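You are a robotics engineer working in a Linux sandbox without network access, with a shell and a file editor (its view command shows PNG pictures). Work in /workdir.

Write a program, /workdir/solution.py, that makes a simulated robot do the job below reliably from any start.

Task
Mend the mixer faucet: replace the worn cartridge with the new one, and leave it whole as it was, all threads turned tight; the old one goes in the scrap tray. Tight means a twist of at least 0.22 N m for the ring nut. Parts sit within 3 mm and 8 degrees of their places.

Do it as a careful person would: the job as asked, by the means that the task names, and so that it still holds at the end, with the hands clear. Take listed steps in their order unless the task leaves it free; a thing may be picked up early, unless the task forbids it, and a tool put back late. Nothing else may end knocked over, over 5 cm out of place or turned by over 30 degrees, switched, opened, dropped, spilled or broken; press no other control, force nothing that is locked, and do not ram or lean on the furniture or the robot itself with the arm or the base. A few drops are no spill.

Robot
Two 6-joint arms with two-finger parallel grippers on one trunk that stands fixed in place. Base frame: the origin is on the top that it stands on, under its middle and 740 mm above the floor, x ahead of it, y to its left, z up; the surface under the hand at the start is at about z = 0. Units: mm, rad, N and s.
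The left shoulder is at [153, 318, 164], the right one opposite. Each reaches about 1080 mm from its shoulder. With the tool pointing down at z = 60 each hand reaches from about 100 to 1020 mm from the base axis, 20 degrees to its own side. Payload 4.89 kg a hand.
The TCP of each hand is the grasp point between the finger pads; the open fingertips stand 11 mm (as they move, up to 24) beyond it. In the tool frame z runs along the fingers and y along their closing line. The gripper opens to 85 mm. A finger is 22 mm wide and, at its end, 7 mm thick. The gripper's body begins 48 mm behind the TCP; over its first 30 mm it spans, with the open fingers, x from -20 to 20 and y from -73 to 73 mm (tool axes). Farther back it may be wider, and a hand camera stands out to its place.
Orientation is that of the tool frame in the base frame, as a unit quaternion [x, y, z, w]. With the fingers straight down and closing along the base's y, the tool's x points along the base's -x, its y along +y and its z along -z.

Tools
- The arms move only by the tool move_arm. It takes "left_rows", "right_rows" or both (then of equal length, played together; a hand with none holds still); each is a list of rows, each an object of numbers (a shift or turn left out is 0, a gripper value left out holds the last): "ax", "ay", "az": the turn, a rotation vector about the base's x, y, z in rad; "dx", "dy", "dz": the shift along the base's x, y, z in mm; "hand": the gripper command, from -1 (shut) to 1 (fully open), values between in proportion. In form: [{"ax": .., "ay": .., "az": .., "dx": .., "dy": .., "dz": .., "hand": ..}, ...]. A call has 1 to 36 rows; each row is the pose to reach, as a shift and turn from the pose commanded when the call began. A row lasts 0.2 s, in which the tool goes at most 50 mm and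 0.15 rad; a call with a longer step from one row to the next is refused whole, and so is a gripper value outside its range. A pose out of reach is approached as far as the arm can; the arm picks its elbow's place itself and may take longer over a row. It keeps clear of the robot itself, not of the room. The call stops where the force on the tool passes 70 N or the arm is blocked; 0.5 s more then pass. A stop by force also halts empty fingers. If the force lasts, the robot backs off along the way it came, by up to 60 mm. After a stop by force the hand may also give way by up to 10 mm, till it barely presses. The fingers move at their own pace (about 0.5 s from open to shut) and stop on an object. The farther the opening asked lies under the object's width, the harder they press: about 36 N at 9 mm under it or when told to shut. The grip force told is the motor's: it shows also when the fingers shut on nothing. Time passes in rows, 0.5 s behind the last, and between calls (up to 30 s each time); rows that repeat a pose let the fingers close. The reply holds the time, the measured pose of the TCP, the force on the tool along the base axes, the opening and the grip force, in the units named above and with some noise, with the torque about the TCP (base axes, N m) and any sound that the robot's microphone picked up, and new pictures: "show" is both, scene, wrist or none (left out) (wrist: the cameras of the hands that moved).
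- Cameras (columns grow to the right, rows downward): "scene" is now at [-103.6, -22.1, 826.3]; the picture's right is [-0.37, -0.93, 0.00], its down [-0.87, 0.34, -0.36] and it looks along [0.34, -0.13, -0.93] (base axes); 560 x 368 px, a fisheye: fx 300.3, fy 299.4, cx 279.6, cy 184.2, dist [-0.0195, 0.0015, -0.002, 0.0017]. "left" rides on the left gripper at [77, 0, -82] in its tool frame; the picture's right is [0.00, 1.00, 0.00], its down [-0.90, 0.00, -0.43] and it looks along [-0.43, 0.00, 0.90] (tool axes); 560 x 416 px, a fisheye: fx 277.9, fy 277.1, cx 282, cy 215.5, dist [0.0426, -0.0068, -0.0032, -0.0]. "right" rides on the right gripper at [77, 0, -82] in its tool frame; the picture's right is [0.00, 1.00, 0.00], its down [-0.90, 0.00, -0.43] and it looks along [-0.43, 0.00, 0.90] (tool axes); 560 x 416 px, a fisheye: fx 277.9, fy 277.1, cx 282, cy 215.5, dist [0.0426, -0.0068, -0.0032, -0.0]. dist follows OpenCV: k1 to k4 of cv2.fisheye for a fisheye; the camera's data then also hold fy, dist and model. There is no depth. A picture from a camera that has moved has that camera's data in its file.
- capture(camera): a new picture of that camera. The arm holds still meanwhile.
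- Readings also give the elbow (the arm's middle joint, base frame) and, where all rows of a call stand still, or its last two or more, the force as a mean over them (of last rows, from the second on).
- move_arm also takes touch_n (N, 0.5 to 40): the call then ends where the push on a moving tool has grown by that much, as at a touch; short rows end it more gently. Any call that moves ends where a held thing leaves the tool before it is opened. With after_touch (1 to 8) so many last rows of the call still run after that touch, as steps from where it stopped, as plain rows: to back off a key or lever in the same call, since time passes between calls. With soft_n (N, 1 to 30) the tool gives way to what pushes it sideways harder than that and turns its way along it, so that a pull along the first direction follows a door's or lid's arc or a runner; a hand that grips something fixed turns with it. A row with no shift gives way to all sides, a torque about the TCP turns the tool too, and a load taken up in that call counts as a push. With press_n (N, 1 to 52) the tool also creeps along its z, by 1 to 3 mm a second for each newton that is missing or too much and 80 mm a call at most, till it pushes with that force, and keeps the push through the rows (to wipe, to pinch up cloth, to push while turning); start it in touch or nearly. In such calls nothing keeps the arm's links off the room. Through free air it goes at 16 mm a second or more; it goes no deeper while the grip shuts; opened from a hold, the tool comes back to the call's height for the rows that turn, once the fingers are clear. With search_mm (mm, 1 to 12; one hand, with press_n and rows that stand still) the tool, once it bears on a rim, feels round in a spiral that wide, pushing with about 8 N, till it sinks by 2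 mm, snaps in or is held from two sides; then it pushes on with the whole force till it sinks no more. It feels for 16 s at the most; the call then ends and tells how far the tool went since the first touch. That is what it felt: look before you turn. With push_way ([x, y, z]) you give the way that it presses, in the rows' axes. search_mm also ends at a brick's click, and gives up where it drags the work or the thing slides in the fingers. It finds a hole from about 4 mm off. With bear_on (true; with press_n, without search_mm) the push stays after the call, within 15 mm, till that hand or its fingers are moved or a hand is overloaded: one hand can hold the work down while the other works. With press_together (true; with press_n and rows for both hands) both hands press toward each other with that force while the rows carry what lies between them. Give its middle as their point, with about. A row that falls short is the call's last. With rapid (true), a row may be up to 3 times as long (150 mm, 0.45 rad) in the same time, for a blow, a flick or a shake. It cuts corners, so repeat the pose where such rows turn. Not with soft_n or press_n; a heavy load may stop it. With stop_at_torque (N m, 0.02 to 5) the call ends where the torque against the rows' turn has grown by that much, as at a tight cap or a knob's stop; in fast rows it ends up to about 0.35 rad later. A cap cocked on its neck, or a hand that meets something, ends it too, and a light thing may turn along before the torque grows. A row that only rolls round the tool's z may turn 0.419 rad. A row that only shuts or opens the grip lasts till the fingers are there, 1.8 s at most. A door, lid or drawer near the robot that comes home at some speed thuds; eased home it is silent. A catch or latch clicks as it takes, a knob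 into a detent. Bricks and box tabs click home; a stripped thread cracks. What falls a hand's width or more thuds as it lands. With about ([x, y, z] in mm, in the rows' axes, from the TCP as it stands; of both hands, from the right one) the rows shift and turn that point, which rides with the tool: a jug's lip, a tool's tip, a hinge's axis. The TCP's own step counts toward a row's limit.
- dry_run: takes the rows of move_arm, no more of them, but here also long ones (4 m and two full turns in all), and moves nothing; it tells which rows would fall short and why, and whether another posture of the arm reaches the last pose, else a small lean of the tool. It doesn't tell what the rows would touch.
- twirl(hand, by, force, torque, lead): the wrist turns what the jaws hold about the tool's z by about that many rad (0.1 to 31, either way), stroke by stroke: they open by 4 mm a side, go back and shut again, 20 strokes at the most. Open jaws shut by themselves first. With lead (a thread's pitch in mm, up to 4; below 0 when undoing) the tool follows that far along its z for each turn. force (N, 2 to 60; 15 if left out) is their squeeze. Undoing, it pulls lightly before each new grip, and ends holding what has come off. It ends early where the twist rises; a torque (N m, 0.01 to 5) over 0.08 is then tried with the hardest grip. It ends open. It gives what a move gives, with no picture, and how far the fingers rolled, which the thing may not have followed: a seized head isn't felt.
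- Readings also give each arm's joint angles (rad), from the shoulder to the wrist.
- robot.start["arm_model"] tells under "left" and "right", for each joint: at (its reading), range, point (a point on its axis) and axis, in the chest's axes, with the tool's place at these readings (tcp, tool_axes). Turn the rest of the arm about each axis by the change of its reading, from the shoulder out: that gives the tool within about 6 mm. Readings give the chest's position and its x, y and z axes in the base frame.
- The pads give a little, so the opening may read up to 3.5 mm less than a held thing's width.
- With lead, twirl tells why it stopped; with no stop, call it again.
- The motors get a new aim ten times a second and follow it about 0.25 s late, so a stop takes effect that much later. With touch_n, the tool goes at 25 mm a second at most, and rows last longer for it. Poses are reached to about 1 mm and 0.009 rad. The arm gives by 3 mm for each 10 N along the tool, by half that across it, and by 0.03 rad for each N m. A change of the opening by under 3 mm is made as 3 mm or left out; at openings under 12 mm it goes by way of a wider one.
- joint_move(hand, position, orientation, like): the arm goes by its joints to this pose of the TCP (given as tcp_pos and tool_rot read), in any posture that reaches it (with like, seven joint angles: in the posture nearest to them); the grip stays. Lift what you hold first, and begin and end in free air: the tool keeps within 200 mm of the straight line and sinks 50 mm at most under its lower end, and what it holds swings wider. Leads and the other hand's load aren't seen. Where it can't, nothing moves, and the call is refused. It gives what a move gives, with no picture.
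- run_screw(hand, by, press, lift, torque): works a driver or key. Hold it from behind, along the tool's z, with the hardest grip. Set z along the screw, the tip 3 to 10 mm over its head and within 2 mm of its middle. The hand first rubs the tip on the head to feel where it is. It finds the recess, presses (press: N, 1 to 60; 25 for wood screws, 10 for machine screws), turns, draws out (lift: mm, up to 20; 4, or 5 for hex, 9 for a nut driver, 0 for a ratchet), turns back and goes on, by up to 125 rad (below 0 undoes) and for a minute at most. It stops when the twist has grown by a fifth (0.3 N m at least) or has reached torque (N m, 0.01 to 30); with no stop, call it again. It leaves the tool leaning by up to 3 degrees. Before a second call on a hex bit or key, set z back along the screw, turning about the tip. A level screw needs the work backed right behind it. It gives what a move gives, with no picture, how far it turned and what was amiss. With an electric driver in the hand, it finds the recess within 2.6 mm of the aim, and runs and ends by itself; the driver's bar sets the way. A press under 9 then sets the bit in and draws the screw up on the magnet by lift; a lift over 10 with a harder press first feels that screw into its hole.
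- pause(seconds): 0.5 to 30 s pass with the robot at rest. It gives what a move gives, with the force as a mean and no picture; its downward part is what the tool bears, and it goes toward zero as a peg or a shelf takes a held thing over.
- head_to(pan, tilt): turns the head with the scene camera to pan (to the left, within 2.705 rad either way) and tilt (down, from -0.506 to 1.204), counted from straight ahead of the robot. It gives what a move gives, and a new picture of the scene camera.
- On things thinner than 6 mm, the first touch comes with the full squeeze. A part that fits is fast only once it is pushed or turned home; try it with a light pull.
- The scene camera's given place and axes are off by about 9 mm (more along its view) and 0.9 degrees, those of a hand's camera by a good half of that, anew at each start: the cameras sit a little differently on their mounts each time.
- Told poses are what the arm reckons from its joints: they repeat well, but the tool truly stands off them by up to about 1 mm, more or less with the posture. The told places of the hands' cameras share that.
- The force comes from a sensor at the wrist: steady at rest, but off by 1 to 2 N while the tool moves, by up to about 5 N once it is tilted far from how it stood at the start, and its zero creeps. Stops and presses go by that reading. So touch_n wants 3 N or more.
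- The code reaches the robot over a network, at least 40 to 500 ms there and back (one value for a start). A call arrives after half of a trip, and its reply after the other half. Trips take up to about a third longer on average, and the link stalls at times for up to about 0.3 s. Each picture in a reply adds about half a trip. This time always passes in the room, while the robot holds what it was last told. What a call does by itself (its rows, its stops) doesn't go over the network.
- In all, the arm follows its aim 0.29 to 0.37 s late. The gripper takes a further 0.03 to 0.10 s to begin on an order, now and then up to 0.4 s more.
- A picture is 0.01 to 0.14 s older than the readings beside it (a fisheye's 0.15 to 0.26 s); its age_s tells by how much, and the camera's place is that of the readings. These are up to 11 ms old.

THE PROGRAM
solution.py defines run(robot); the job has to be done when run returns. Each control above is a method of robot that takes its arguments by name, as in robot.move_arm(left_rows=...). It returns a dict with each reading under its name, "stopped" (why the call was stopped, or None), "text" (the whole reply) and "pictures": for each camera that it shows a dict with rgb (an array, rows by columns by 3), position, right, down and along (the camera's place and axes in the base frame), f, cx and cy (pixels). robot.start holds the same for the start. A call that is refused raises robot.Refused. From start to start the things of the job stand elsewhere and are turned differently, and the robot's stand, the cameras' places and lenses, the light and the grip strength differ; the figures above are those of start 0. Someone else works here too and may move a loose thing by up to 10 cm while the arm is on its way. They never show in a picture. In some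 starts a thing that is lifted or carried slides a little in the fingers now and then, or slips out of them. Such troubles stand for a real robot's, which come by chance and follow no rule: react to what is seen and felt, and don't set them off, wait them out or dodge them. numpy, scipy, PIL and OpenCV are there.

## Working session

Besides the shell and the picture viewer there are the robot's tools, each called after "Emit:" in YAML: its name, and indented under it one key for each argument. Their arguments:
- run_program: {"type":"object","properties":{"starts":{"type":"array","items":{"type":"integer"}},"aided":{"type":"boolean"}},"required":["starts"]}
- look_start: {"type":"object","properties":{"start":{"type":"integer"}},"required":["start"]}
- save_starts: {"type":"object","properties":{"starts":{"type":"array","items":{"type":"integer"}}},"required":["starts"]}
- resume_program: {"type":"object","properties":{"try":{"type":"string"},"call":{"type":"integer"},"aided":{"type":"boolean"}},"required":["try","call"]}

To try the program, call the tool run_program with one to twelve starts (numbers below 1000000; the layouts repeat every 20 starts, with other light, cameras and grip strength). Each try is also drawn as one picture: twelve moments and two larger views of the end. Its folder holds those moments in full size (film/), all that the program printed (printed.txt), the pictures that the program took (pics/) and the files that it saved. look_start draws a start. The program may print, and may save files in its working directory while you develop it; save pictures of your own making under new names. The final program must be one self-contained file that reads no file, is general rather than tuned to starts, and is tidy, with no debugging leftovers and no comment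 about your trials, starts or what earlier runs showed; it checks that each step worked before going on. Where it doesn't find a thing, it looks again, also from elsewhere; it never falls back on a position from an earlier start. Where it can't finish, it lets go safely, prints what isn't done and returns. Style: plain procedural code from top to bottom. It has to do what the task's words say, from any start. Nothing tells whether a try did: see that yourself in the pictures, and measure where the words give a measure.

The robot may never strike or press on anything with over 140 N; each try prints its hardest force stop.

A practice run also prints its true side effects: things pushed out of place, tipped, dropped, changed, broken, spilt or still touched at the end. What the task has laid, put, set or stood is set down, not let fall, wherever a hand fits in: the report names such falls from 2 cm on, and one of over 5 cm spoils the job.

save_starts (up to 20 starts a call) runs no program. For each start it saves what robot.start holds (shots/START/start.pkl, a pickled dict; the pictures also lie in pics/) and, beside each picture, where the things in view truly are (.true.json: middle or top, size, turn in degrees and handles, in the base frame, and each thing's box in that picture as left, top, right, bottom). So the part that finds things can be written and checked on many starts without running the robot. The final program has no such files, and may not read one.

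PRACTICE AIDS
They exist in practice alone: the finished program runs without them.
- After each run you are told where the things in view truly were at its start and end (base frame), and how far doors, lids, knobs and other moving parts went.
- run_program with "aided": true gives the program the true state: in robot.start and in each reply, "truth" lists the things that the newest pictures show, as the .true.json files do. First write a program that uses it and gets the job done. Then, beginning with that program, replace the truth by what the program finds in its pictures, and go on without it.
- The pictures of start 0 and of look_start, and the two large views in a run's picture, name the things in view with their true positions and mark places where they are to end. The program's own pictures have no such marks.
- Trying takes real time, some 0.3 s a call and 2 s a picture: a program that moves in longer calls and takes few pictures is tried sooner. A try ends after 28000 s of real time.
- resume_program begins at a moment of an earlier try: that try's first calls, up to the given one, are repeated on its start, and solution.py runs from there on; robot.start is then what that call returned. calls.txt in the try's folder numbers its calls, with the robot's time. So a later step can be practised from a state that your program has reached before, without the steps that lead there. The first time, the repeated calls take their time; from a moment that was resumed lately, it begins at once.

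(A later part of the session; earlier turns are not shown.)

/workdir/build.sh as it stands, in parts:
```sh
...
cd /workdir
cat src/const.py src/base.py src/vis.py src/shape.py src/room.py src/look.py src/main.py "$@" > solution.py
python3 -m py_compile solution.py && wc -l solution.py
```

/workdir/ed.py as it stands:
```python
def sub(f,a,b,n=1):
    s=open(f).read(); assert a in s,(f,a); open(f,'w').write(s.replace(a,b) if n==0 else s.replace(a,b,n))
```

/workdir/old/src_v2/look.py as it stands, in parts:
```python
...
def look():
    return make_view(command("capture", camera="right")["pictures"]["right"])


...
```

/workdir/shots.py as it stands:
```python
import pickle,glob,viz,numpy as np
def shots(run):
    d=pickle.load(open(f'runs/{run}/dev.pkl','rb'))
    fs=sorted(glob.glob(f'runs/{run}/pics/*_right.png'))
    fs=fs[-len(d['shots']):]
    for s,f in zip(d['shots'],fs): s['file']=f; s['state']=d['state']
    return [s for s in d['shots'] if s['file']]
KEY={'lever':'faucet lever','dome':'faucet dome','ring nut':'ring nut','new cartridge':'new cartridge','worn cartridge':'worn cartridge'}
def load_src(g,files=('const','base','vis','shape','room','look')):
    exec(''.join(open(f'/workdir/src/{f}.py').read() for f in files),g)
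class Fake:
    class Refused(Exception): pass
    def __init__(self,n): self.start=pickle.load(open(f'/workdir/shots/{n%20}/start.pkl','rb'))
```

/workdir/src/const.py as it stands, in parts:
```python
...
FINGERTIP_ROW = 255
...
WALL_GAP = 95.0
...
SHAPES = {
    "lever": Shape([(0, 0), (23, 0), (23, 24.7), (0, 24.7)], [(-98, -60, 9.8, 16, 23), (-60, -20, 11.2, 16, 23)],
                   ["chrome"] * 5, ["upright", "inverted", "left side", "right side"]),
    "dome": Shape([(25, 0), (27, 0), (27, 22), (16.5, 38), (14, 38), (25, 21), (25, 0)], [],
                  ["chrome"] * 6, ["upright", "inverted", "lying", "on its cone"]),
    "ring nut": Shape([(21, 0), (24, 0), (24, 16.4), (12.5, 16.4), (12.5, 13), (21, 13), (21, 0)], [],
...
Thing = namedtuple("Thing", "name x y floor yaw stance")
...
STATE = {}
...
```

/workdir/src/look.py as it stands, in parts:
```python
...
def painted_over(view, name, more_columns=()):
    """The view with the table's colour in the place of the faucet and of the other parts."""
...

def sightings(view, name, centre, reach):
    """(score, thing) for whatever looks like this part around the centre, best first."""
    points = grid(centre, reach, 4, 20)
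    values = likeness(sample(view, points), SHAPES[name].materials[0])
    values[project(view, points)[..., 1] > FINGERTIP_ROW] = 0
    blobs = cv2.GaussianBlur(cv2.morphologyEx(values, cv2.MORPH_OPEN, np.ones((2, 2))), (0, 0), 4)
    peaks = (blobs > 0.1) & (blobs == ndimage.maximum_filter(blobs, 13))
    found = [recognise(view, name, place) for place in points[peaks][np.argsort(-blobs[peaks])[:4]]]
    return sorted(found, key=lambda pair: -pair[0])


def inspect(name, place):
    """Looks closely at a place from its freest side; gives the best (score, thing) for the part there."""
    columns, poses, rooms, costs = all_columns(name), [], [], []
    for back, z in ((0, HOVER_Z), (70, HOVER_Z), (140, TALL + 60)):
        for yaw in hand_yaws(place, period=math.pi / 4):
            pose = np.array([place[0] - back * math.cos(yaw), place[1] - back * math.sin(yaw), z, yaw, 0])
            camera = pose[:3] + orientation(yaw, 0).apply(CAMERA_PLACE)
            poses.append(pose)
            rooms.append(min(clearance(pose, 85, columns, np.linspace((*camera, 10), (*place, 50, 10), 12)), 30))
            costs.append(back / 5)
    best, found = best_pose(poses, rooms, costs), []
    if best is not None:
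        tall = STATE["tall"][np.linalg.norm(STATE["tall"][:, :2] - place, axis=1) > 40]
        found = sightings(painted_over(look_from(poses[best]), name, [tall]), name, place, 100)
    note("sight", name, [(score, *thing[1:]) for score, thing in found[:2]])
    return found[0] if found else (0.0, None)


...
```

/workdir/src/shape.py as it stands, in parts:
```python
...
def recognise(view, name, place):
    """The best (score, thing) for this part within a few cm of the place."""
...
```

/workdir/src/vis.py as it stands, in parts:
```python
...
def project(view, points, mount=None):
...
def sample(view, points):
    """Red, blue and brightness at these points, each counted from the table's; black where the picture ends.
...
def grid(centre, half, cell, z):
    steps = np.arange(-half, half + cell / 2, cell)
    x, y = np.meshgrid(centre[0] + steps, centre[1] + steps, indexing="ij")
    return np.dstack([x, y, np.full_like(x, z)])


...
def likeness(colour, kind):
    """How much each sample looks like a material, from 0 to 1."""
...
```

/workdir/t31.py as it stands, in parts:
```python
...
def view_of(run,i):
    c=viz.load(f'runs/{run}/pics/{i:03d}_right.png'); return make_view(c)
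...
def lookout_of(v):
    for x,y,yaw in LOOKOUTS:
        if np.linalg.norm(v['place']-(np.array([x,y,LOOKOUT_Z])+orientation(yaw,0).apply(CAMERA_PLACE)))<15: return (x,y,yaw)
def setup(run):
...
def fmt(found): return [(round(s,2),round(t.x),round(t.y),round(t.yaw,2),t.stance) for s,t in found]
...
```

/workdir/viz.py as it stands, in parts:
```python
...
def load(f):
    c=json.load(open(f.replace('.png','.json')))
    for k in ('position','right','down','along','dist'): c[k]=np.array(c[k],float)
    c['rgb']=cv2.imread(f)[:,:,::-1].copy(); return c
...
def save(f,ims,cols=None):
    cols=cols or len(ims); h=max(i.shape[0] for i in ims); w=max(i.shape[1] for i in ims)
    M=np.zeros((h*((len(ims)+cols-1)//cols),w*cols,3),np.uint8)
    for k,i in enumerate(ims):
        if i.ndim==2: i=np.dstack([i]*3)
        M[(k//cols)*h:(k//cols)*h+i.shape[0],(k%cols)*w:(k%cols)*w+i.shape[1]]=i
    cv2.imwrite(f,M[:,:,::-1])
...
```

Emit:
run_program:
  starts: [900,901,902,903,904,905,906,907,908,909]

```text
start 900: the program ran to its end; ended at 699 s after 413 calls; force stops 0; side effects: none; picture: runs/037_start900/film.png
truly, at the start (base frame, mm): new cartridge middle [98.0, 8.0, 36.0], turned -36.0 degrees; faucet lever middle [232.0, 180.0, 156.0], turned -90.0 degrees; faucet dome middle [270.0, 180.0, 124.0], turned -90.0 degrees; scrap top [300.0, -20.0, 4.0], turned -90.0 degrees; leaflet middle [556.0, 459.0, 133.0], turned -99.0 degrees; scrap tray middle [300.0, -20.0, 11.0], turned -90.0 degrees
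truly, at the end (base frame, mm): new cartridge middle [270.0, 180.0, 126.0], turned 89.0 degrees; faucet lever middle [232.0, 181.0, 157.0], turned -91.0 degrees; faucet dome middle [270.0, 180.0, 124.0], turned -89.0 degrees; worn cartridge middle [300.0, -20.0, 40.0], turned -112.0 degrees; scrap top [300.0, -20.0, 4.0], turned -90.0 degrees; scrap tray middle [300.0, -20.0, 11.0], turned -90.0 degrees
Trying again: the new cartridge caught on something or slipped out of the fingers
The faucet is mended.

start 901: the program ran to its end; ended at 759 s after 462 calls; force stops 0; side effects: none; picture: runs/037_start901/film.png
truly, at the start (base frame, mm): new cartridge middle [95.0, -2.0, 36.0], turned -102.0 degrees; faucet lever middle [332.0, 130.0, 156.0], turned -90.0 degrees; faucet dome middle [370.0, 130.0, 124.0], turned -90.0 degrees; scrap top [400.0, -70.0, 4.0], turned -90.0 degrees; leaflet middle [663.0, 187.0, 133.0], turned -97.0 degrees; scrap tray middle [400.0, -70.0, 11.0], turned -90.0 degrees
truly, at the end (base frame, mm): new cartridge middle [370.0, 130.0, 126.0], turned 89.0 degrees; faucet lever middle [332.0, 130.0, 157.0], turned -91.0 degrees; faucet dome middle [370.0, 130.0, 124.0], turned -87.0 degrees; worn cartridge middle [400.0, -68.0, 40.0], turned -90.0 degrees; scrap top [400.0, -70.0, 4.0], turned -90.0 degrees; scrap tray middle [400.0, -70.0, 11.0], turned -90.0 degrees; leaflet middle [663.0, 187.0, 133.0], turned -97.0 degrees
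Trying again: the ring nut slipped out of the fingers
Trying again: the hand was stopped on its way, or lost what it held
Trying again: the hand was stopped on its way, or lost what it held
Trying again: the dome caught on something or slipped out of the fingers
The faucet is mended.

start 902: the program ran to its end; ended at 560 s after 336 calls; force stops 0; side effects: none; picture: runs/037_start902/film.png
truly, at the start (base frame, mm): new cartridge middle [84.0, -15.0, 36.0], turned 176.0 degrees; faucet lever middle [232.0, 80.0, 156.0], turned -90.0 degrees; faucet dome middle [270.0, 80.0, 124.0], turned -90.0 degrees; scrap top [300.0, -120.0, 4.0], turned -90.0 degrees; leaflet middle [487.0, 216.0, 133.0], turned -70.0 degrees; scrap tray middle [300.0, -120.0, 11.0], turned -90.0 degrees
truly, at the end (base frame, mm): new cartridge middle [270.0, 80.0, 126.0], turned 90.0 degrees; faucet lever middle [232.0, 80.0, 157.0], turned -90.0 degrees; faucet dome middle [270.0, 80.0, 124.0], turned -90.0 degrees; worn cartridge middle [300.0, -119.0, 40.0], turned -113.0 degrees; scrap top [300.0, -120.0, 4.0], turned -90.0 degrees; scrap tray middle [300.0, -120.0, 11.0], turned -90.0 degrees
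The faucet is mended.

start 903: the program ran to its end; ended at 574 s after 333 calls; force stops 0; side effects: none; picture: runs/037_start903/film.png
truly, at the start (base frame, mm): new cartridge middle [107.0, -103.0, 36.0], turned 100.0 degrees; faucet lever middle [332.0, 80.0, 156.0], turned -90.0 degrees; faucet dome middle [370.0, 80.0, 124.0], turned -90.0 degrees; scrap top [226.0, 47.0, 4.0], turned -97.0 degrees; leaflet middle [656.0, 310.0, 133.0], turned -86.0 degrees
truly, at the end (base frame, mm): new cartridge middle [370.0, 80.0, 126.0], turned 90.0 degrees; faucet lever middle [332.0, 80.0, 157.0], turned -90.0 degrees; faucet dome middle [370.0, 80.0, 124.0], turned -89.0 degrees; worn cartridge middle [225.0, 47.0, 40.0], turned 157.0 degrees; scrap top [226.0, 47.0, 4.0], turned -97.0 degrees; scrap tray middle [226.0, 47.0, 11.0], turned -97.0 degrees
The faucet is mended.

start 904: the program ran to its end; ended at 546 s after 309 calls; force stops 0; side effects: none; picture: runs/037_start904/film.png
truly, at the start (base frame, mm): new cartridge middle [194.0, 24.0, 36.0], turned -19.0 degrees; faucet lever middle [332.0, 130.0, 156.0], turned -90.0 degrees; faucet dome middle [370.0, 130.0, 124.0], turned -90.0 degrees; scrap top [400.0, -70.0, 4.0], turned -90.0 degrees; leaflet middle [677.0, 332.0, 133.0], turned -93.0 degrees; scrap tray middle [400.0, -70.0, 11.0], turned -90.0 degrees
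truly, at the end (base frame, mm): new cartridge middle [370.0, 130.0, 126.0], turned -90.0 degrees; faucet lever middle [332.0, 130.0, 157.0], turned -90.0 degrees; faucet dome middle [370.0, 130.0, 124.0], turned -91.0 degrees; worn cartridge middle [402.0, -71.0, 40.0], turned -90.0 degrees; scrap top [400.0, -70.0, 4.0], turned -90.0 degrees; scrap tray middle [400.0, -70.0, 11.0], turned -90.0 degrees
The faucet is mended.

start 905: the program ran to its end; ended at 552 s after 308 calls; force stops 0; side effects: none; picture: runs/037_start905/film.png
truly, at the start (base frame, mm): new cartridge middle [300.0, -124.0, 36.0], turned 176.0 degrees; faucet lever middle [332.0, 30.0, 156.0], turned -90.0 degrees; faucet dome middle [370.0, 30.0, 124.0], turned -90.0 degrees; scrap top [400.0, -170.0, 4.0], turned -90.0 degrees; leaflet middle [604.0, 165.0, 133.0], turned -79.0 degrees; scrap tray middle [400.0, -170.0, 11.0], turned -90.0 degrees
truly, at the end (base frame, mm): new cartridge middle [370.0, 30.0, 126.0], turned 90.0 degrees; faucet lever middle [332.0, 30.0, 157.0], turned -90.0 degrees; faucet dome middle [370.0, 30.0, 124.0], turned -90.0 degrees; worn cartridge middle [399.0, -170.0, 40.0], turned -135.0 degrees; scrap top [400.0, -170.0, 4.0], turned -90.0 degrees; scrap tray middle [400.0, -170.0, 11.0], turned -90.0 degrees
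The faucet is mended.

start 906: the program ran to its end; ended at 574 s after 321 calls; force stops 0; side effects: none; picture: runs/037_start906/film.png
truly, at the start (base frame, mm): new cartridge middle [130.0, -90.0, 36.0], turned 171.0 degrees; faucet lever middle [332.0, 80.0, 156.0], turned -90.0 degrees; faucet dome middle [370.0, 80.0, 124.0], turned -90.0 degrees; scrap top [370.0, -124.0, 4.0], turned -102.0 degrees; leaflet middle [581.0, 314.0, 133.0], turned -95.0 degrees; scrap tray middle [370.0, -124.0, 11.0], turned -102.0 degrees
truly, at the end (base frame, mm): new cartridge middle [370.0, 80.0, 126.0], turned 89.0 degrees; faucet lever middle [332.0, 80.0, 157.0], turned -91.0 degrees; faucet dome middle [370.0, 80.0, 124.0], turned -90.0 degrees; worn cartridge middle [371.0, -119.0, 40.0], turned -135.0 degrees; scrap top [370.0, -124.0, 4.0], turned -102.0 degrees; scrap tray middle [370.0, -124.0, 11.0], turned -102.0 degrees
The faucet is mended.

start 907: the program ran to its end; ended at 572 s after 369 calls; force stops 0; side effects: none; picture: runs/037_start907/film.png
truly, at the start (base frame, mm): new cartridge middle [87.0, -36.0, 36.0], turned -24.0 degrees; faucet lever middle [232.0, 80.0, 156.0], turned -90.0 degrees; faucet dome middle [270.0, 80.0, 124.0], turned -90.0 degrees; scrap top [278.0, -90.0, 4.0], turned 45.0 degrees; leaflet middle [537.0, 353.0, 133.0], turned -97.0 degrees
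truly, at the end (base frame, mm): new cartridge middle [270.0, 80.0, 126.0], turned -90.0 degrees; faucet lever middle [232.0, 80.0, 157.0], turned -90.0 degrees; faucet dome middle [270.0, 80.0, 124.0], turned -91.0 degrees; worn cartridge middle [277.0, -89.0, 40.0], turned -112.0 degrees; scrap top [278.0, -90.0, 4.0], turned 45.0 degrees; scrap tray middle [278.0, -90.0, 11.0], turned 45.0 degrees
The faucet is mended.

start 908: the program ran to its end; ended at 533 s after 337 calls; force stops 0; side effects: none; picture: runs/037_start908/film.png
truly, at the start (base frame, mm): new cartridge middle [120.0, -95.0, 36.0], turned -176.0 degrees; faucet lever middle [232.0, 130.0, 156.0], turned -90.0 degrees; faucet dome middle [270.0, 130.0, 124.0], turned -90.0 degrees; scrap top [300.0, -70.0, 4.0], turned -90.0 degrees; leaflet middle [549.0, 424.0, 133.0], turned -99.0 degrees; scrap tray middle [300.0, -70.0, 11.0], turned -90.0 degrees
truly, at the end (base frame, mm): faucet lever middle [232.0, 130.0, 157.0], turned -91.0 degrees; faucet dome middle [270.0, 130.0, 124.0], turned -90.0 degrees; worn cartridge middle [300.0, -67.0, 40.0], turned -113.0 degrees; scrap top [300.0, -70.0, 4.0], turned -90.0 degrees; scrap tray middle [300.0, -70.0, 11.0], turned -90.0 degrees
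The faucet is mended.

start 909: the program ran to its end; ended at 611 s after 359 calls; force stops 0; side effects: none; picture: runs/037_start909/film.png
truly, at the start (base frame, mm): new cartridge middle [261.0, -1.0, 36.0], turned 153.0 degrees; faucet lever middle [332.0, 80.0, 156.0], turned -90.0 degrees; faucet dome middle [370.0, 80.0, 124.0], turned -90.0 degrees; scrap top [331.0, -161.0, 4.0], turned 64.0 degrees; leaflet middle [602.0, 161.0, 133.0], turned -89.0 degrees; scrap tray middle [331.0, -161.0, 11.0], turned 64.0 degrees
truly, at the end (base frame, mm): new cartridge middle [370.0, 80.0, 126.0], turned 90.0 degrees; faucet lever middle [332.0, 80.0, 157.0], turned -90.0 degrees; faucet dome middle [370.0, 80.0, 124.0], turned -90.0 degrees; worn cartridge middle [330.0, -162.0, 40.0], turned -135.0 degrees; scrap top [331.0, -161.0, 4.0], turned 64.0 degrees; scrap tray middle [331.0, -161.0, 11.0], turned 64.0 degrees
Trying again: the ring nut caught on something or slipped out of the fingers
The faucet is mended.
```

View /workdir/runs/037_start901/film.png

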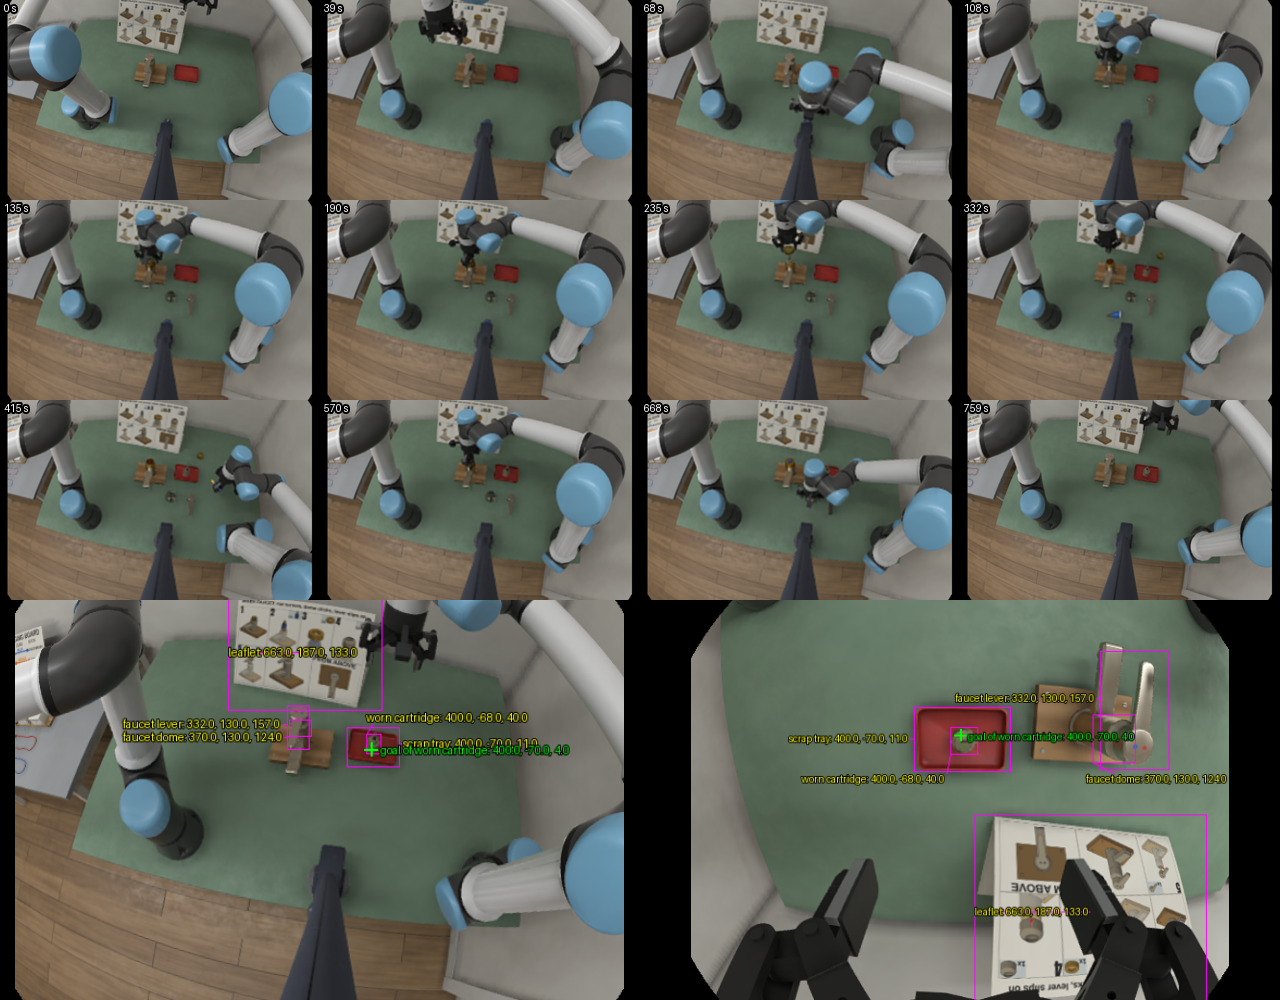

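Emit:
run_program:
  starts: [910,911,912,913,914,915,916,917,918,919]

```text
start 910: the program ran to its end; ended at 547 s after 331 calls; force stops 0; side effects: none; picture: runs/038_start910/film.png
truly, at the start (base frame, mm): new cartridge middle [254.0, -77.0, 36.0], turned 133.0 degrees; faucet lever middle [282.0, 180.0, 156.0], turned -90.0 degrees; faucet dome middle [320.0, 180.0, 124.0], turned -90.0 degrees; scrap top [228.0, 28.0, 4.0], turned -179.0 degrees; leaflet middle [543.0, 437.0, 133.0], turned -71.0 degrees
truly, at the end (base frame, mm): new cartridge middle [320.0, 180.0, 126.0], turned 89.0 degrees; faucet lever middle [282.0, 180.0, 156.0], turned -90.0 degrees; faucet dome middle [320.0, 180.0, 124.0], turned -90.0 degrees; worn cartridge middle [228.0, 28.0, 40.0], turned -112.0 degrees; scrap top [228.0, 28.0, 4.0], turned -179.0 degrees; scrap tray middle [228.0, 28.0, 11.0], turned -179.0 degrees
The faucet is mended.

start 911: the program ran to its end; ended at 566 s after 307 calls; force stops 0; side effects: none; picture: runs/038_start911/film.png
truly, at the start (base frame, mm): new cartridge middle [212.0, -105.0, 36.0], turned -63.0 degrees; faucet lever middle [332.0, 30.0, 156.0], turned -90.0 degrees; faucet dome middle [370.0, 30.0, 124.0], turned -90.0 degrees; scrap top [400.0, -170.0, 4.0], turned -90.0 degrees; scrap tray middle [400.0, -170.0, 11.0], turned -90.0 degrees; leaflet middle [638.0, 85.0, 133.0], turned -96.0 degrees
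truly, at the end (base frame, mm): new cartridge middle [370.0, 30.0, 126.0], turned -90.0 degrees; faucet lever middle [332.0, 30.0, 156.0], turned -90.0 degrees; faucet dome middle [370.0, 30.0, 124.0], turned -90.0 degrees; worn cartridge middle [403.0, -169.0, 40.0], turned -90.0 degrees; scrap top [400.0, -170.0, 4.0], turned -90.0 degrees; scrap tray middle [400.0, -170.0, 11.0], turned -90.0 degrees; leaflet middle [638.0, 85.0, 133.0], turned -96.0 degrees
The faucet is mended.

start 912: the program ran to its end; ended at 1446 s after 975 calls; force stops 0; side effects: none; picture: runs/038_start912/film.png
truly, at the start (base frame, mm): new cartridge middle [100.0, 45.0, 36.0], turned 20.0 degrees; faucet lever middle [332.0, 130.0, 156.0], turned -90.0 degrees; faucet dome middle [370.0, 130.0, 124.0], turned -90.0 degrees; scrap top [400.0, -70.0, 4.0], turned -90.0 degrees; leaflet middle [610.0, 324.0, 133.0], turned -95.0 degrees; scrap tray middle [400.0, -70.0, 11.0], turned -90.0 degrees
truly, at the end (base frame, mm): new cartridge middle [370.0, 130.0, 126.0], turned -91.0 degrees; faucet lever middle [231.0, -64.0, 13.0], turned -88.0 degrees; ring nut middle [370.0, 130.0, 121.0], turned -22.0 degrees; faucet dome middle [453.0, -513.0, 19.0], turned 55.0 degrees; worn cartridge middle [411.0, -66.0, 40.0], turned -131.0 degrees; scrap top [402.0, -66.0, 4.0], turned -94.0 degrees
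Trying again: the hand was stopped on its way, or lost what it held
Trying again: the hand was stopped on its way, or lost what it held
Trying again: the worn cartridge slipped out of the fingers
Trying again: the hand was stopped on its way, or lost what it held
Trying again: the fingers missed the dome
Trying again: the fingers missed the dome
Trying again: the fingers missed the dome
Trying again: the hand was stopped on its way, or lost what it held
Trying again: the fingers missed the dome
Trying again: the fingers missed the dome
Trying again: the fingers missed the dome
Trying again: the fingers missed the dome
Trying again: the fingers missed the dome
Trying again: the fingers missed the dome
Stopped, as the fingers missed the dome. Not done: fit the dome, fit the lever, check the tray.

start 913: the program ran to its end; ended at 648 s after 310 calls; force stops 0; side effects: none; picture: runs/038_start913/film.png
truly, at the start (base frame, mm): new cartridge middle [101.0, 96.0, 36.0], turned -119.0 degrees; faucet lever middle [182.0, 30.0, 156.0], turned -90.0 degrees; faucet dome middle [220.0, 30.0, 124.0], turned -90.0 degrees; scrap top [250.0, -170.0, 4.0], turned -90.0 degrees; leaflet middle [422.0, 206.0, 133.0], turned -94.0 degrees; scrap tray middle [250.0, -170.0, 11.0], turned -90.0 degrees
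truly, at the end (base frame, mm): faucet lever middle [182.0, 30.0, 157.0], turned -90.0 degrees; faucet dome middle [220.0, 30.0, 124.0], turned -91.0 degrees; worn cartridge middle [250.0, -170.0, 40.0], turned -129.0 degrees; scrap top [250.0, -170.0, 4.0], turned -90.0 degrees; scrap tray middle [250.0, -170.0, 11.0], turned -90.0 degrees
The faucet is mended.

start 914: the program ran to its end; ended at 564 s after 319 calls; force stops 0; side effects: none; picture: runs/038_start914/film.png
truly, at the start (base frame, mm): new cartridge middle [119.0, 11.0, 36.0], turned -53.0 degrees; faucet lever middle [282.0, 180.0, 156.0], turned -90.0 degrees; faucet dome middle [320.0, 180.0, 124.0], turned -90.0 degrees; scrap top [314.0, -26.0, 4.0], turned 13.0 degrees; leaflet middle [597.0, 272.0, 133.0], turned -102.0 degrees; scrap tray middle [314.0, -26.0, 11.0], turned 13.0 degrees
truly, at the end (base frame, mm): new cartridge middle [320.0, 180.0, 126.0], turned -90.0 degrees; faucet lever middle [282.0, 180.0, 156.0], turned -90.0 degrees; faucet dome middle [320.0, 180.0, 124.0], turned -90.0 degrees; worn cartridge middle [312.0, -26.0, 40.0], turned -112.0 degrees; scrap top [314.0, -26.0, 4.0], turned 13.0 degrees; scrap tray middle [314.0, -26.0, 11.0], turned 13.0 degrees
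The faucet is mended.

start 915: the program ran to its end; ended at 637 s after 351 calls; force stops 0; side effects: none; picture: runs/038_start915/film.png
truly, at the start (base frame, mm): new cartridge middle [262.0, -183.0, 36.0], turned -95.0 degrees; faucet lever middle [332.0, 30.0, 156.0], turned -90.0 degrees; faucet dome middle [370.0, 30.0, 124.0], turned -90.0 degrees; scrap top [223.0, -18.0, 4.0], turned -140.0 degrees; leaflet middle [664.0, 213.0, 133.0], turned -82.0 degrees
truly, at the end (base frame, mm): new cartridge middle [370.0, 30.0, 126.0], turned -90.0 degrees; faucet lever middle [332.0, 30.0, 157.0], turned -90.0 degrees; faucet dome middle [370.0, 30.0, 124.0], turned -91.0 degrees; worn cartridge middle [214.0, -29.0, 40.0], turned -157.0 degrees; scrap top [213.0, -27.0, 4.0], turned -145.0 degrees; scrap tray middle [213.0, -27.0, 11.0], turned -145.0 degrees
Trying again: the lever slipped out of the fingers
The faucet is mended.

start 916: the program ran to its end; ended at 581 s after 329 calls; force stops 0; side effects: none; picture: runs/038_start916/film.png
truly, at the start (base frame, mm): new cartridge middle [131.0, -45.0, 36.0], turned -73.0 degrees; faucet lever middle [332.0, 80.0, 156.0], turned -90.0 degrees; faucet dome middle [370.0, 80.0, 124.0], turned -90.0 degrees; scrap top [400.0, -120.0, 4.0], turned -90.0 degrees; leaflet middle [646.0, 293.0, 133.0], turned -103.0 degrees; scrap tray middle [400.0, -120.0, 11.0], turned -90.0 degrees
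truly, at the end (base frame, mm): new cartridge middle [370.0, 80.0, 126.0], turned -90.0 degrees; faucet lever middle [332.0, 80.0, 157.0], turned -90.0 degrees; faucet dome middle [370.0, 80.0, 124.0], turned -92.0 degrees; worn cartridge middle [399.0, -119.0, 40.0], turned -135.0 degrees; scrap top [400.0, -120.0, 4.0], turned -90.0 degrees; scrap tray middle [400.0, -120.0, 11.0], turned -90.0 degrees
The faucet is mended.

start 917: the program ran to its end; ended at 539 s after 307 calls; force stops 0; side effects: none; picture: runs/038_start917/film.png
truly, at the start (base frame, mm): new cartridge middle [54.0, 127.0, 36.0], turned -110.0 degrees; faucet lever middle [182.0, 180.0, 156.0], turned -90.0 degrees; faucet dome middle [220.0, 180.0, 124.0], turned -90.0 degrees; scrap top [177.0, -11.0, 4.0], turned -85.0 degrees; leaflet middle [461.0, 480.0, 133.0], turned -99.0 degrees; scrap tray middle [177.0, -11.0, 11.0], turned -85.0 degrees
truly, at the end (base frame, mm): faucet lever middle [182.0, 180.0, 157.0], turned -91.0 degrees; faucet dome middle [220.0, 180.0, 124.0], turned -90.0 degrees; worn cartridge middle [177.0, -10.0, 40.0], turned -112.0 degrees; scrap top [177.0, -11.0, 4.0], turned -85.0 degrees; scrap tray middle [177.0, -11.0, 11.0], turned -85.0 degrees
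The faucet is mended.

start 918: the program ran to its end; ended at 600 s after 378 calls; force stops 0; side effects: none; picture: runs/038_start918/film.png
truly, at the start (base frame, mm): new cartridge middle [154.0, -267.0, 36.0], turned -119.0 degrees; faucet lever middle [282.0, -20.0, 156.0], turned -90.0 degrees; faucet dome middle [320.0, -20.0, 124.0], turned -90.0 degrees; scrap top [350.0, -220.0, 4.0], turned -90.0 degrees; leaflet middle [570.0, 81.0, 133.0], turned -75.0 degrees; scrap tray middle [350.0, -220.0, 11.0], turned -90.0 degrees
truly, at the end (base frame, mm): new cartridge middle [320.0, -20.0, 126.0], turned -90.0 degrees; faucet lever middle [282.0, -20.0, 157.0], turned -90.0 degrees; faucet dome middle [320.0, -20.0, 124.0], turned -92.0 degrees; worn cartridge middle [351.0, -219.0, 40.0], turned -135.0 degrees; scrap top [350.0, -220.0, 4.0], turned -90.0 degrees; scrap tray middle [350.0, -220.0, 11.0], turned -90.0 degrees
Trying again: the lever slipped out of the fingers
Trying again: the lever slipped out of the fingers
The faucet is mended.

start 919: the program ran to its end; ended at 540 s after 306 calls; force stops 0; side effects: none; picture: runs/038_start919/film.png
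truly, at the start (base frame, mm): new cartridge middle [64.0, -89.0, 36.0], turned -57.0 degrees; faucet lever middle [232.0, 80.0, 156.0], turned -90.0 degrees; faucet dome middle [270.0, 80.0, 124.0], turned -90.0 degrees; scrap top [300.0, -120.0, 4.0], turned -90.0 degrees; leaflet middle [534.0, 353.0, 133.0], turned -82.0 degrees
truly, at the end (base frame, mm): faucet lever middle [232.0, 80.0, 157.0], turned -91.0 degrees; faucet dome middle [270.0, 80.0, 124.0], turned -90.0 degrees; worn cartridge middle [299.0, -118.0, 40.0], turned -113.0 degrees; scrap top [300.0, -120.0, 4.0], turned -90.0 degrees; scrap tray middle [300.0, -120.0, 11.0], turned -90.0 degrees
The faucet is mended.
```

View /workdir/runs/038_start912/film.png

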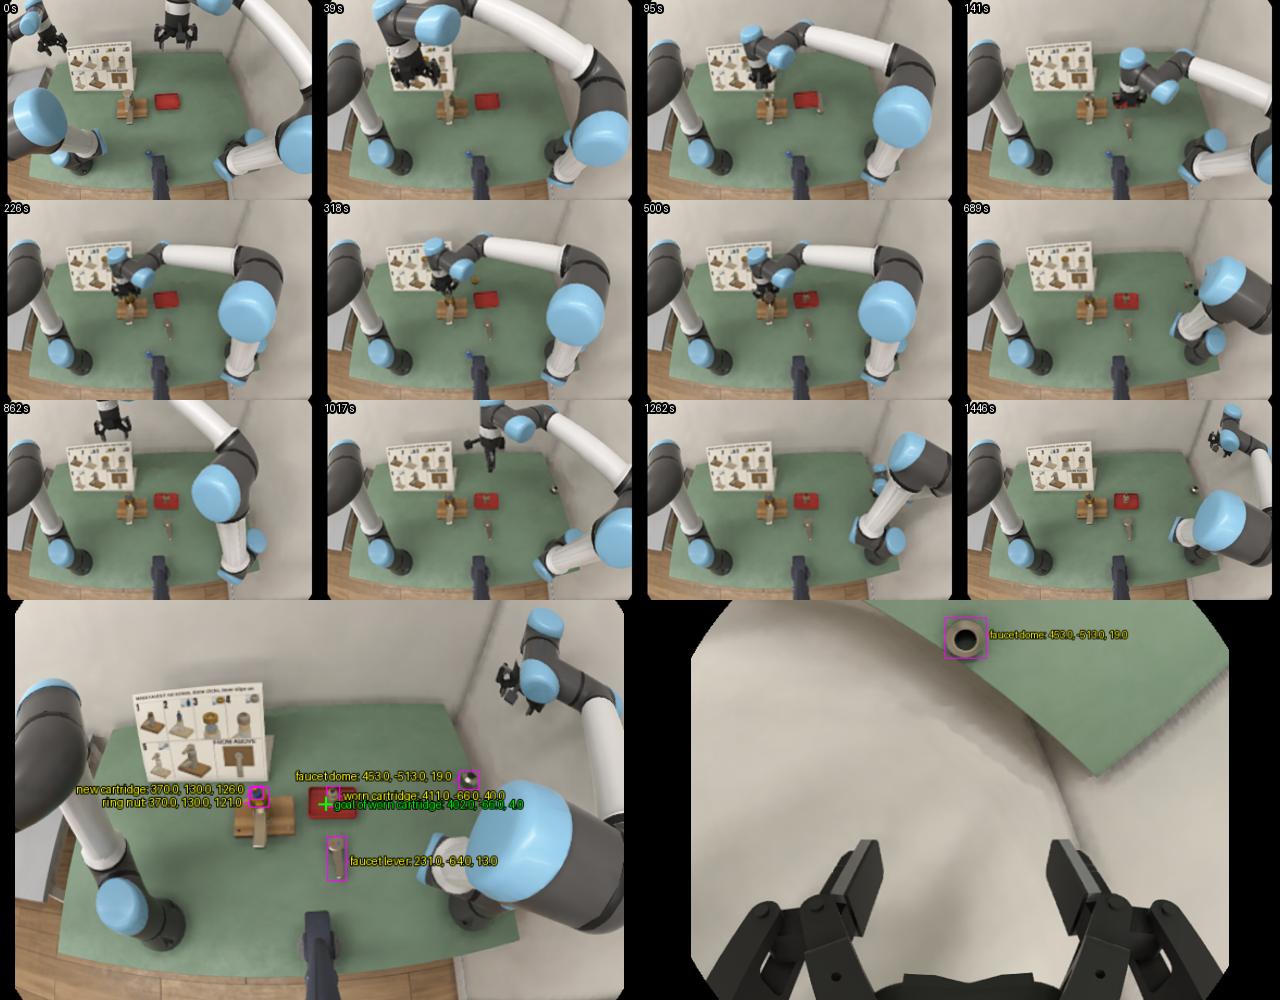

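```bash
cd /workdir; head -3 runs/038_start912/calls.txt | cut -c1-250; wc -l runs/038_start912/calls.txt; ls runs/038_start912/pics/*.png | wc -l; grep -n "stopped" runs/038_start912/calls.txt | tail -30 | cut -c1-200; cat mt.py
```

```text
1 1.3 s move_arm
2 2.9 s move_arm
3 5.0 s move_arm
975 runs/038_start912/calls.txt
148
"""mt.py RUN ids... : labelled montage of the hand camera's pictures -> tmp/m.png"""
import sys,json,numpy as np,cv2
from PIL import Image
run,ids=sys.argv[1],sys.argv[2:]
tiles=[]
for i in ids:
    f=f'/workdir/runs/{run}/pics/{int(i):03d}_right'
    im=cv2.resize(np.array(Image.open(f+'.png').convert('RGB')),None,fx=0.7,fy=0.7,interpolation=cv2.INTER_AREA)
    p=json.load(open(f+'.json'))['position']
    cv2.putText(im,'%s %d,%d,%d'%(i,*p),(45,16),0,0.5,(255,0,0),2); tiles.append(im)
while len(tiles)%4: tiles.append(np.zeros_like(tiles[0]))
Image.fromarray(np.vstack([np.hstack(tiles[k:k+4]) for k in range(0,len(tiles),4)])).save('/workdir/tmp/m.png')
```

```bash
cd /workdir && cat > t42.py <<'EOF'
from t31 import *
run='038_start912'; I=setup(run); print(STATE['faucet'],STATE['walls'],list(STATE['first views']))
STATE['loose']['worn cartridge']=Thing('worn cartridge',411,-66,4.0,0,'upright')
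STATE['loose']['lever']=Thing('lever',268,-64,0.0,0,'upright')
for i in [i for i in I if int(sys.argv[1])<=i<=int(sys.argv[2])]:
    v=view_of(run,i); l=lookout_of(v)
    if l:
        v['earlier']=STATE['first views'][l]; pv=painted_over(v,'dome')
        print(i,'L',l[:2],fmt(sightings(pv,'dome',(380,-50),480)[:2]))
    else:
        a=v['axes'].apply([0,0,1]); c=v['place']+a*(20-v['place'][2])/a[2]
        print(i,v['place'].round(),c.round()[:2],fmt(sightings(painted_over(v,'dome'),'dome',c[:2],150)[:2]))
EOF
awk '$2>560 && $2<1000' runs/038_start912/calls.txt | grep capture | awk '{printf "%s:%s ",$1,$2}'; echo; python3 t42.py 400 700
```

```text
370:578.6 374:580.8 393:612.7 397:615.8 401:620.8 405:626.0 409:629.7 413:633.1 417:640.6 421:645.6 425:652.1 429:656.7 435:665.0 440:677.5 454:699.6 458:704.4 462:709.7 466:714.1 470:719.7 474:723.4 478:731.0 482:739.0 488:747.9 492:752.4 507:781.7 519:802.2 538:835.9 542:839.0 546:843.2 550:848.2 554:851.5 558:854.8 562:862.3 566:867.4 570:873.8 574:878.2 580:886.7 584:891.4 589:901.8 603:923.4 607:928.1 611:933.3 615:937.9 619:943.1 623:945.8 627:949.1 631:956.6 635:964.6 641:973.1 645:978.1 649:980.4 
[ 3.70486855e+02  1.30081736e+02 -8.86670639e-04] (np.float64(830.0), np.float64(-645.0)) [(440, -200, 0), (260, -170, 0), (240, 130, 0), (480, 150, 3.141592653589793), (600, -100, 0), (240, 170, 3.141592653589793)]
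414 [561. -98. 280.] [560.  25.] [(0.57, 561, -20, np.float64(0.0), 'inverted'), (0.39, 433, 101, np.float64(-2.87), 'on its cone')]
418 [561. -98. 280.] [562.  28.] [(0.52, 561, -20, np.float64(0.0), 'inverted'), (0.27, 435, 100, np.float64(-3.06), 'on its cone')]
438 [337. -65. 411.] [522. -66.] []
443 L (440, -200) [(0.88, 494, -476, np.float64(-2.87), 'lying'), (0.38, 370, -64, np.float64(-3.2), 'lying')]
447 [ 440. -420.  280.] [ 528. -509.] [(0.59, 385, -666, np.float64(-2.02), 'lying'), (0.59, 385, -666, np.float64(-2.02), 'lying')]
451 [314. -14. 280.] [ 403. -102.] []
455 L (260, -170) [(0.78, 494, -474, np.float64(-2.56), 'lying')]
459 L (240, 130) [(0.74, 494, -476, np.float64(-2.9), 'lying')]
463 L (480, 150) [(0.84, 494, -476, np.float64(2.93), 'lying'), (0.33, 370, -42, np.float64(0.0), 'upright')]
467 [ 456. -165.  281.] [368. -77.] []
472 L (600, -100) [(0.87, 496, -475, np.float64(-3.09), 'lying'), (0.51, 432, -38, np.float64(-3.08), 'on its cone')]
476 [354. -37. 281.] [477. -36.] [(0.11, 333, 67, np.float64(0.0), 'upright')]
482 L (240, 170) [(0.24, 204, -527, np.float64(0.0), 'inverted')]
487 [ 392. -419.  280.] [ 391. -544.] [(0.91, 495, -477, np.float64(0.17), 'on its cone'), (0.63, 517, -567, np.float64(1.81), 'lying')]
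502 [ 400. -457.  281.] [ 312. -544.] [(0.59, 450, -569, np.float64(1.9), 'lying'), (0.59, 450, -569, np.float64(1.9), 'lying')]
506 [404.   9. 410.] [ 405. -175.] []
510 L (440, -200) [(0.87, 494, -476, np.float64(-2.87), 'lying')]
514 [ 440. -420.  280.] [ 528. -508.] [(0.6, 411, -685, np.float64(-1.96), 'lying'), (0.6, 411, -685, np.float64(-1.96), 'lying')]
518 L (260, -170) [(0.82, 492, -474, np.float64(-2.86), 'lying'), (0.32, 400, -16, np.float64(0.0), 'upright')]
522 L (240, 130) [(0.72, 493, -473, np.float64(-2.82), 'lying')]
527 L (480, 150) [(0.81, 496, -476, np.float64(2.91), 'lying')]
531 L (600, -100) [(0.85, 496, -476, np.float64(-3.12), 'lying'), (0.29, 420, -118, np.float64(0.0), 'upright')]
537 L (240, 170) [(0.44, 374, -86, np.float64(0.48), 'lying')]
541 [ 431. -143.  280.] [342. -55.] []
557 [ 333. -461.  280.] [ 420. -550.] [(0.59, 238, -700, np.float64(-2.2), 'lying'), (0.59, 233, -690, np.float64(-2.16), 'lying')]
569 [ 440. -423.  280.] [ 528. -510.] [(0.61, 368, -688, np.float64(-1.63), 'lying'), (0.6, 352, -678, np.float64(-2.15), 'lying')]
589 [325. -68. 410.] [511. -69.] []
593 L (440, -200) [(0.84, 454, -516, np.float64(0.0), 'upright')]
597 [ 306. -515.  280.] [ 430. -517.] [(0.61, 244, -636, np.float64(-1.99), 'lying'), (0.61, 244, -636, np.float64(-1.99), 'lying')]
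601 L (260, -170) [(0.81, 456, -518, np.float64(0.0), 'upright'), (0.46, 388, -122, np.float64(-1.68), 'lying')]
605 [ 312. -122.  280.] [ 436. -123.] []
609 L (240, 130) [(0.81, 452, -512, np.float64(0.0), 'upright')]
614 L (480, 150) [(0.8, 454, -519, np.float64(0.0), 'upright'), (0.35, 378, -42, np.float64(-3.2), 'on its cone')]
618 [ 434. -101.  281.] [345. -15.] []
622 L (600, -100) [(0.8, 454, -516, np.float64(0.0), 'upright'), (0.58, 420, -104, np.float64(-1.94), 'on its cone')]
626 [ 339. -105.  281.] [ 464. -105.] []
632 L (240, 170) [(0.45, 369, -87, np.float64(-1.99), 'on its cone'), (0.22, 211, -523, np.float64(0.0), 'inverted')]
636 [ 425. -142.  281.] [338. -52.] []
641 [ 393. -427.  281.] [ 393. -550.] [(0.62, 273, -562, np.float64(-2.33), 'lying'), (0.61, 520, -560, np.float64(-0.66), 'lying')]
656 [ 402. -457.  281.] [ 314. -543.] [(0.6, 408, -567, np.float64(1.74), 'lying'), (0.6, 408, -567, np.float64(1.74), 'lying')]
660 [406.  12. 410.] [ 406. -175.] []
664 L (440, -200) [(0.83, 455, -517, np.float64(0.0), 'upright'), (0.44, 402, -118, np.float64(1.51), 'on its cone')]
668 [ 308. -517.  280.] [ 433. -518.] [(0.63, 248, -622, np.float64(2.79), 'on its cone'), (0.62, 246, -641, np.float64(-1.99), 'lying')]
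672 [ 317. -124.  280.] [ 440. -124.] []
676 L (260, -170) [(0.81, 454, -515, np.float64(0.0), 'upright')]
680 L (240, 130) [(0.77, 451, -508, np.float64(0.0), 'upright')]
684 L (480, 150) [(0.76, 454, -518, np.float64(0.0), 'upright')]
689 L (600, -100) [(0.8, 454, -516, np.float64(0.0), 'upright')]
695 L (240, 170) [(0.36, 378, -92, np.float64(-1.62), 'on its cone'), (0.33, 395, -7, np.float64(-1.63), 'on its cone')]
699 [ 433. -147.  280.] [345. -57.] []
```

```bash
cd /workdir && cat > t43.py <<'EOF'
from t31 import *
run='038_start912'; I=setup(run)
STATE['loose']['worn cartridge']=Thing('worn cartridge',411,-66,4.0,0,'upright')
STATE['loose']['lever']=Thing('lever',268,-64,0.0,0,'upright')
tiles=[]
for i,place in ((447,(494,-476)),(487,(496,-475)),(502,(495,-477)),(514,(494,-476)),(569,(494,-476)),(597,(454,-516)),(641,(454,-516)),(668,(455,-517))):
    v=view_of(run,i); tall = STATE["tall"][np.linalg.norm(STATE["tall"][:, :2] - place, axis=1) > 40]
    pv=painted_over(v,'dome',[tall]); print(i,fmt(sightings(pv,'dome',place,100)[:3]),'AT',fmt([recognise(pv,'dome',place)]))
    if i in (447,514,597,668):
        G=grid(place,150,1.0,20); c=viz.load(f'runs/{run}/pics/{i}_right.png')
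        tiles+=[viz.top(c,*place,20,150,1.0),np.uint8(255*likeness(sample(pv,G),'chrome')[::-1,::-1])]
T=[t if t.ndim==3 else np.dstack([t]*3) for t in tiles]; T=[t[:300,:300] for t in T]
from PIL import Image
Image.fromarray(np.vstack([np.hstack(T[:4]),np.hstack(T[4:])]).astype(np.uint8)).save('tmp/m.png')
EOF
python3 t43.py
```

```text
447 [(0.63, 488, -566, np.float64(1.74), 'lying'), (0.61, 430, -566, np.float64(1.39), 'lying'), (0.61, 430, -566, np.float64(1.39), 'lying')] AT [(0.9, 490, -476, np.float64(0.06), 'on its cone')]
487 [(0.61, 414, -566, np.float64(1.66), 'lying'), (0.61, 414, -566, np.float64(1.66), 'lying'), (0.61, 416, -566, np.float64(1.63), 'lying')] AT [(0.91, 494, -477, np.float64(0.14), 'on its cone')]
502 [(0.6, 375, -566, np.float64(1.53), 'lying'), (0.6, 420, -567, np.float64(1.65), 'lying'), (0.6, 378, -564, np.float64(-1.57), 'lying')] AT [(0.88, 494, -476, np.float64(0.14), 'on its cone')]
514 [(0.91, 490, -476, np.float64(0.06), 'on its cone'), (0.6, 360, -562, np.float64(-1.77), 'lying')] AT [(0.91, 490, -476, np.float64(0.06), 'on its cone')]
569 [(0.61, 428, -566, np.float64(1.39), 'lying'), (0.61, 422, -566, np.float64(1.38), 'lying'), (0.61, 422, -566, np.float64(1.38), 'lying')] AT [(0.86, 497, -481, np.float64(-2.59), 'lying')]
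597 [(0.57, 392, -574, np.float64(-0.9), 'lying'), (0.57, 392, -574, np.float64(-0.9), 'lying'), (0.56, 391, -645, np.float64(-1.06), 'lying')] AT [(0.82, 456, -514, np.float64(0.0), 'upright')]
641 [(0.63, 486, -563, np.float64(-0.98), 'lying')] AT [(0.73, 456, -515, np.float64(0.0), 'upright')]
668 [(0.56, 390, -648, np.float64(-1.08), 'lying'), (0.56, 382, -575, np.float64(-0.9), 'lying'), (0.56, 377, -653, np.float64(-1.05), 'lying')] AT [(0.82, 456, -514, np.float64(0.0), 'upright')]
```

View /workdir/tmp/m.png

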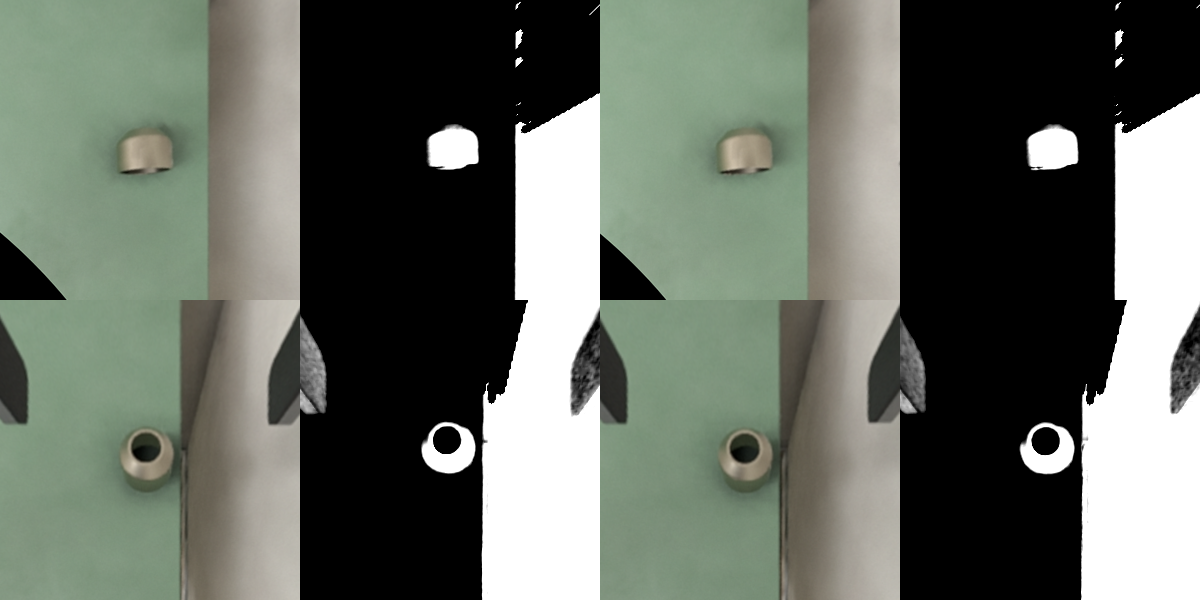

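```bash
cd /workdir && cp -r src old/src_v9 && cat > tmp/e.py <<'EOF'
import sys; sys.path.insert(0,'/workdir')
from ed import sub
sub('src/look.py','''def sightings(view, name, centre, reach):
    """(score, thing) for whatever looks like this part around the centre, best first."""
    points = grid(centre, reach, 4, 20)
    values = likeness(sample(view, points), SHAPES[name].materials[0])
    values[project(view, points)[..., 1] > FINGERTIP_ROW] = 0
''','''def sightings(view, name, centre, reach, expected=()):
    """(score, thing) for whatever looks like this part on the table around the centre, best first."""
    points, table_edge = grid(centre, reach, 4, 20), STATE["walls"][1] + WALL_GAP
    values = likeness(sample(view, points), SHAPES[name].materials[0])
    values[(project(view, points)[..., 1] > FINGERTIP_ROW) | (points[..., 1] < table_edge + 10)] = 0
''')
sub('src/look.py','''    found = [recognise(view, name, place) for place in points[peaks][np.argsort(-blobs[peaks])[:4]]]
    return sorted(found, key=lambda pair: -pair[0])
''','''    found = [recognise(view, name, place) for place in (*points[peaks][np.argsort(-blobs[peaks])[:4]], *expected)]
    return sorted(((score, thing) for score, thing in found if thing.y > table_edge), key=lambda pair: -pair[0])
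''')
sub('src/look.py','name, [tall]), name, place, 100)','name, [tall]), name, place, 100, [place])')
EOF
python3 tmp/e.py && sed -i "s/sightings(pv,'dome',place,100)/sightings(pv,'dome',place,100,[place])/" t43.py && python3 t43.py | sed 's/np.float64//g'
```

```text
447 [(0.9, 490, -476, (0.06), 'on its cone'), (0.9, 490, -476, (0.06), 'on its cone')] AT [(0.9, 490, -476, (0.06), 'on its cone')]
487 [(0.91, 494, -477, (0.14), 'on its cone'), (0.91, 494, -477, (0.14), 'on its cone')] AT [(0.91, 494, -477, (0.14), 'on its cone')]
502 [(0.88, 494, -476, (0.14), 'on its cone'), (0.88, 494, -476, (0.08), 'on its cone')] AT [(0.88, 494, -476, (0.14), 'on its cone')]
514 [(0.91, 490, -476, (0.06), 'on its cone'), (0.91, 490, -476, (0.06), 'on its cone')] AT [(0.91, 490, -476, (0.06), 'on its cone')]
569 [(0.86, 497, -480, (-2.54), 'lying'), (0.86, 497, -481, (-2.59), 'lying')] AT [(0.86, 497, -481, (-2.59), 'lying')]
597 [(0.82, 456, -514, (0.0), 'upright'), (0.82, 456, -514, (0.0), 'upright')] AT [(0.82, 456, -514, (0.0), 'upright')]
641 [(0.73, 456, -515, (0.0), 'upright'), (0.73, 456, -515, (0.0), 'upright')] AT [(0.73, 456, -515, (0.0), 'upright')]
668 [(0.82, 456, -514, (0.0), 'upright'), (0.82, 456, -514, (0.0), 'upright')] AT [(0.82, 456, -514, (0.0), 'upright')]
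```

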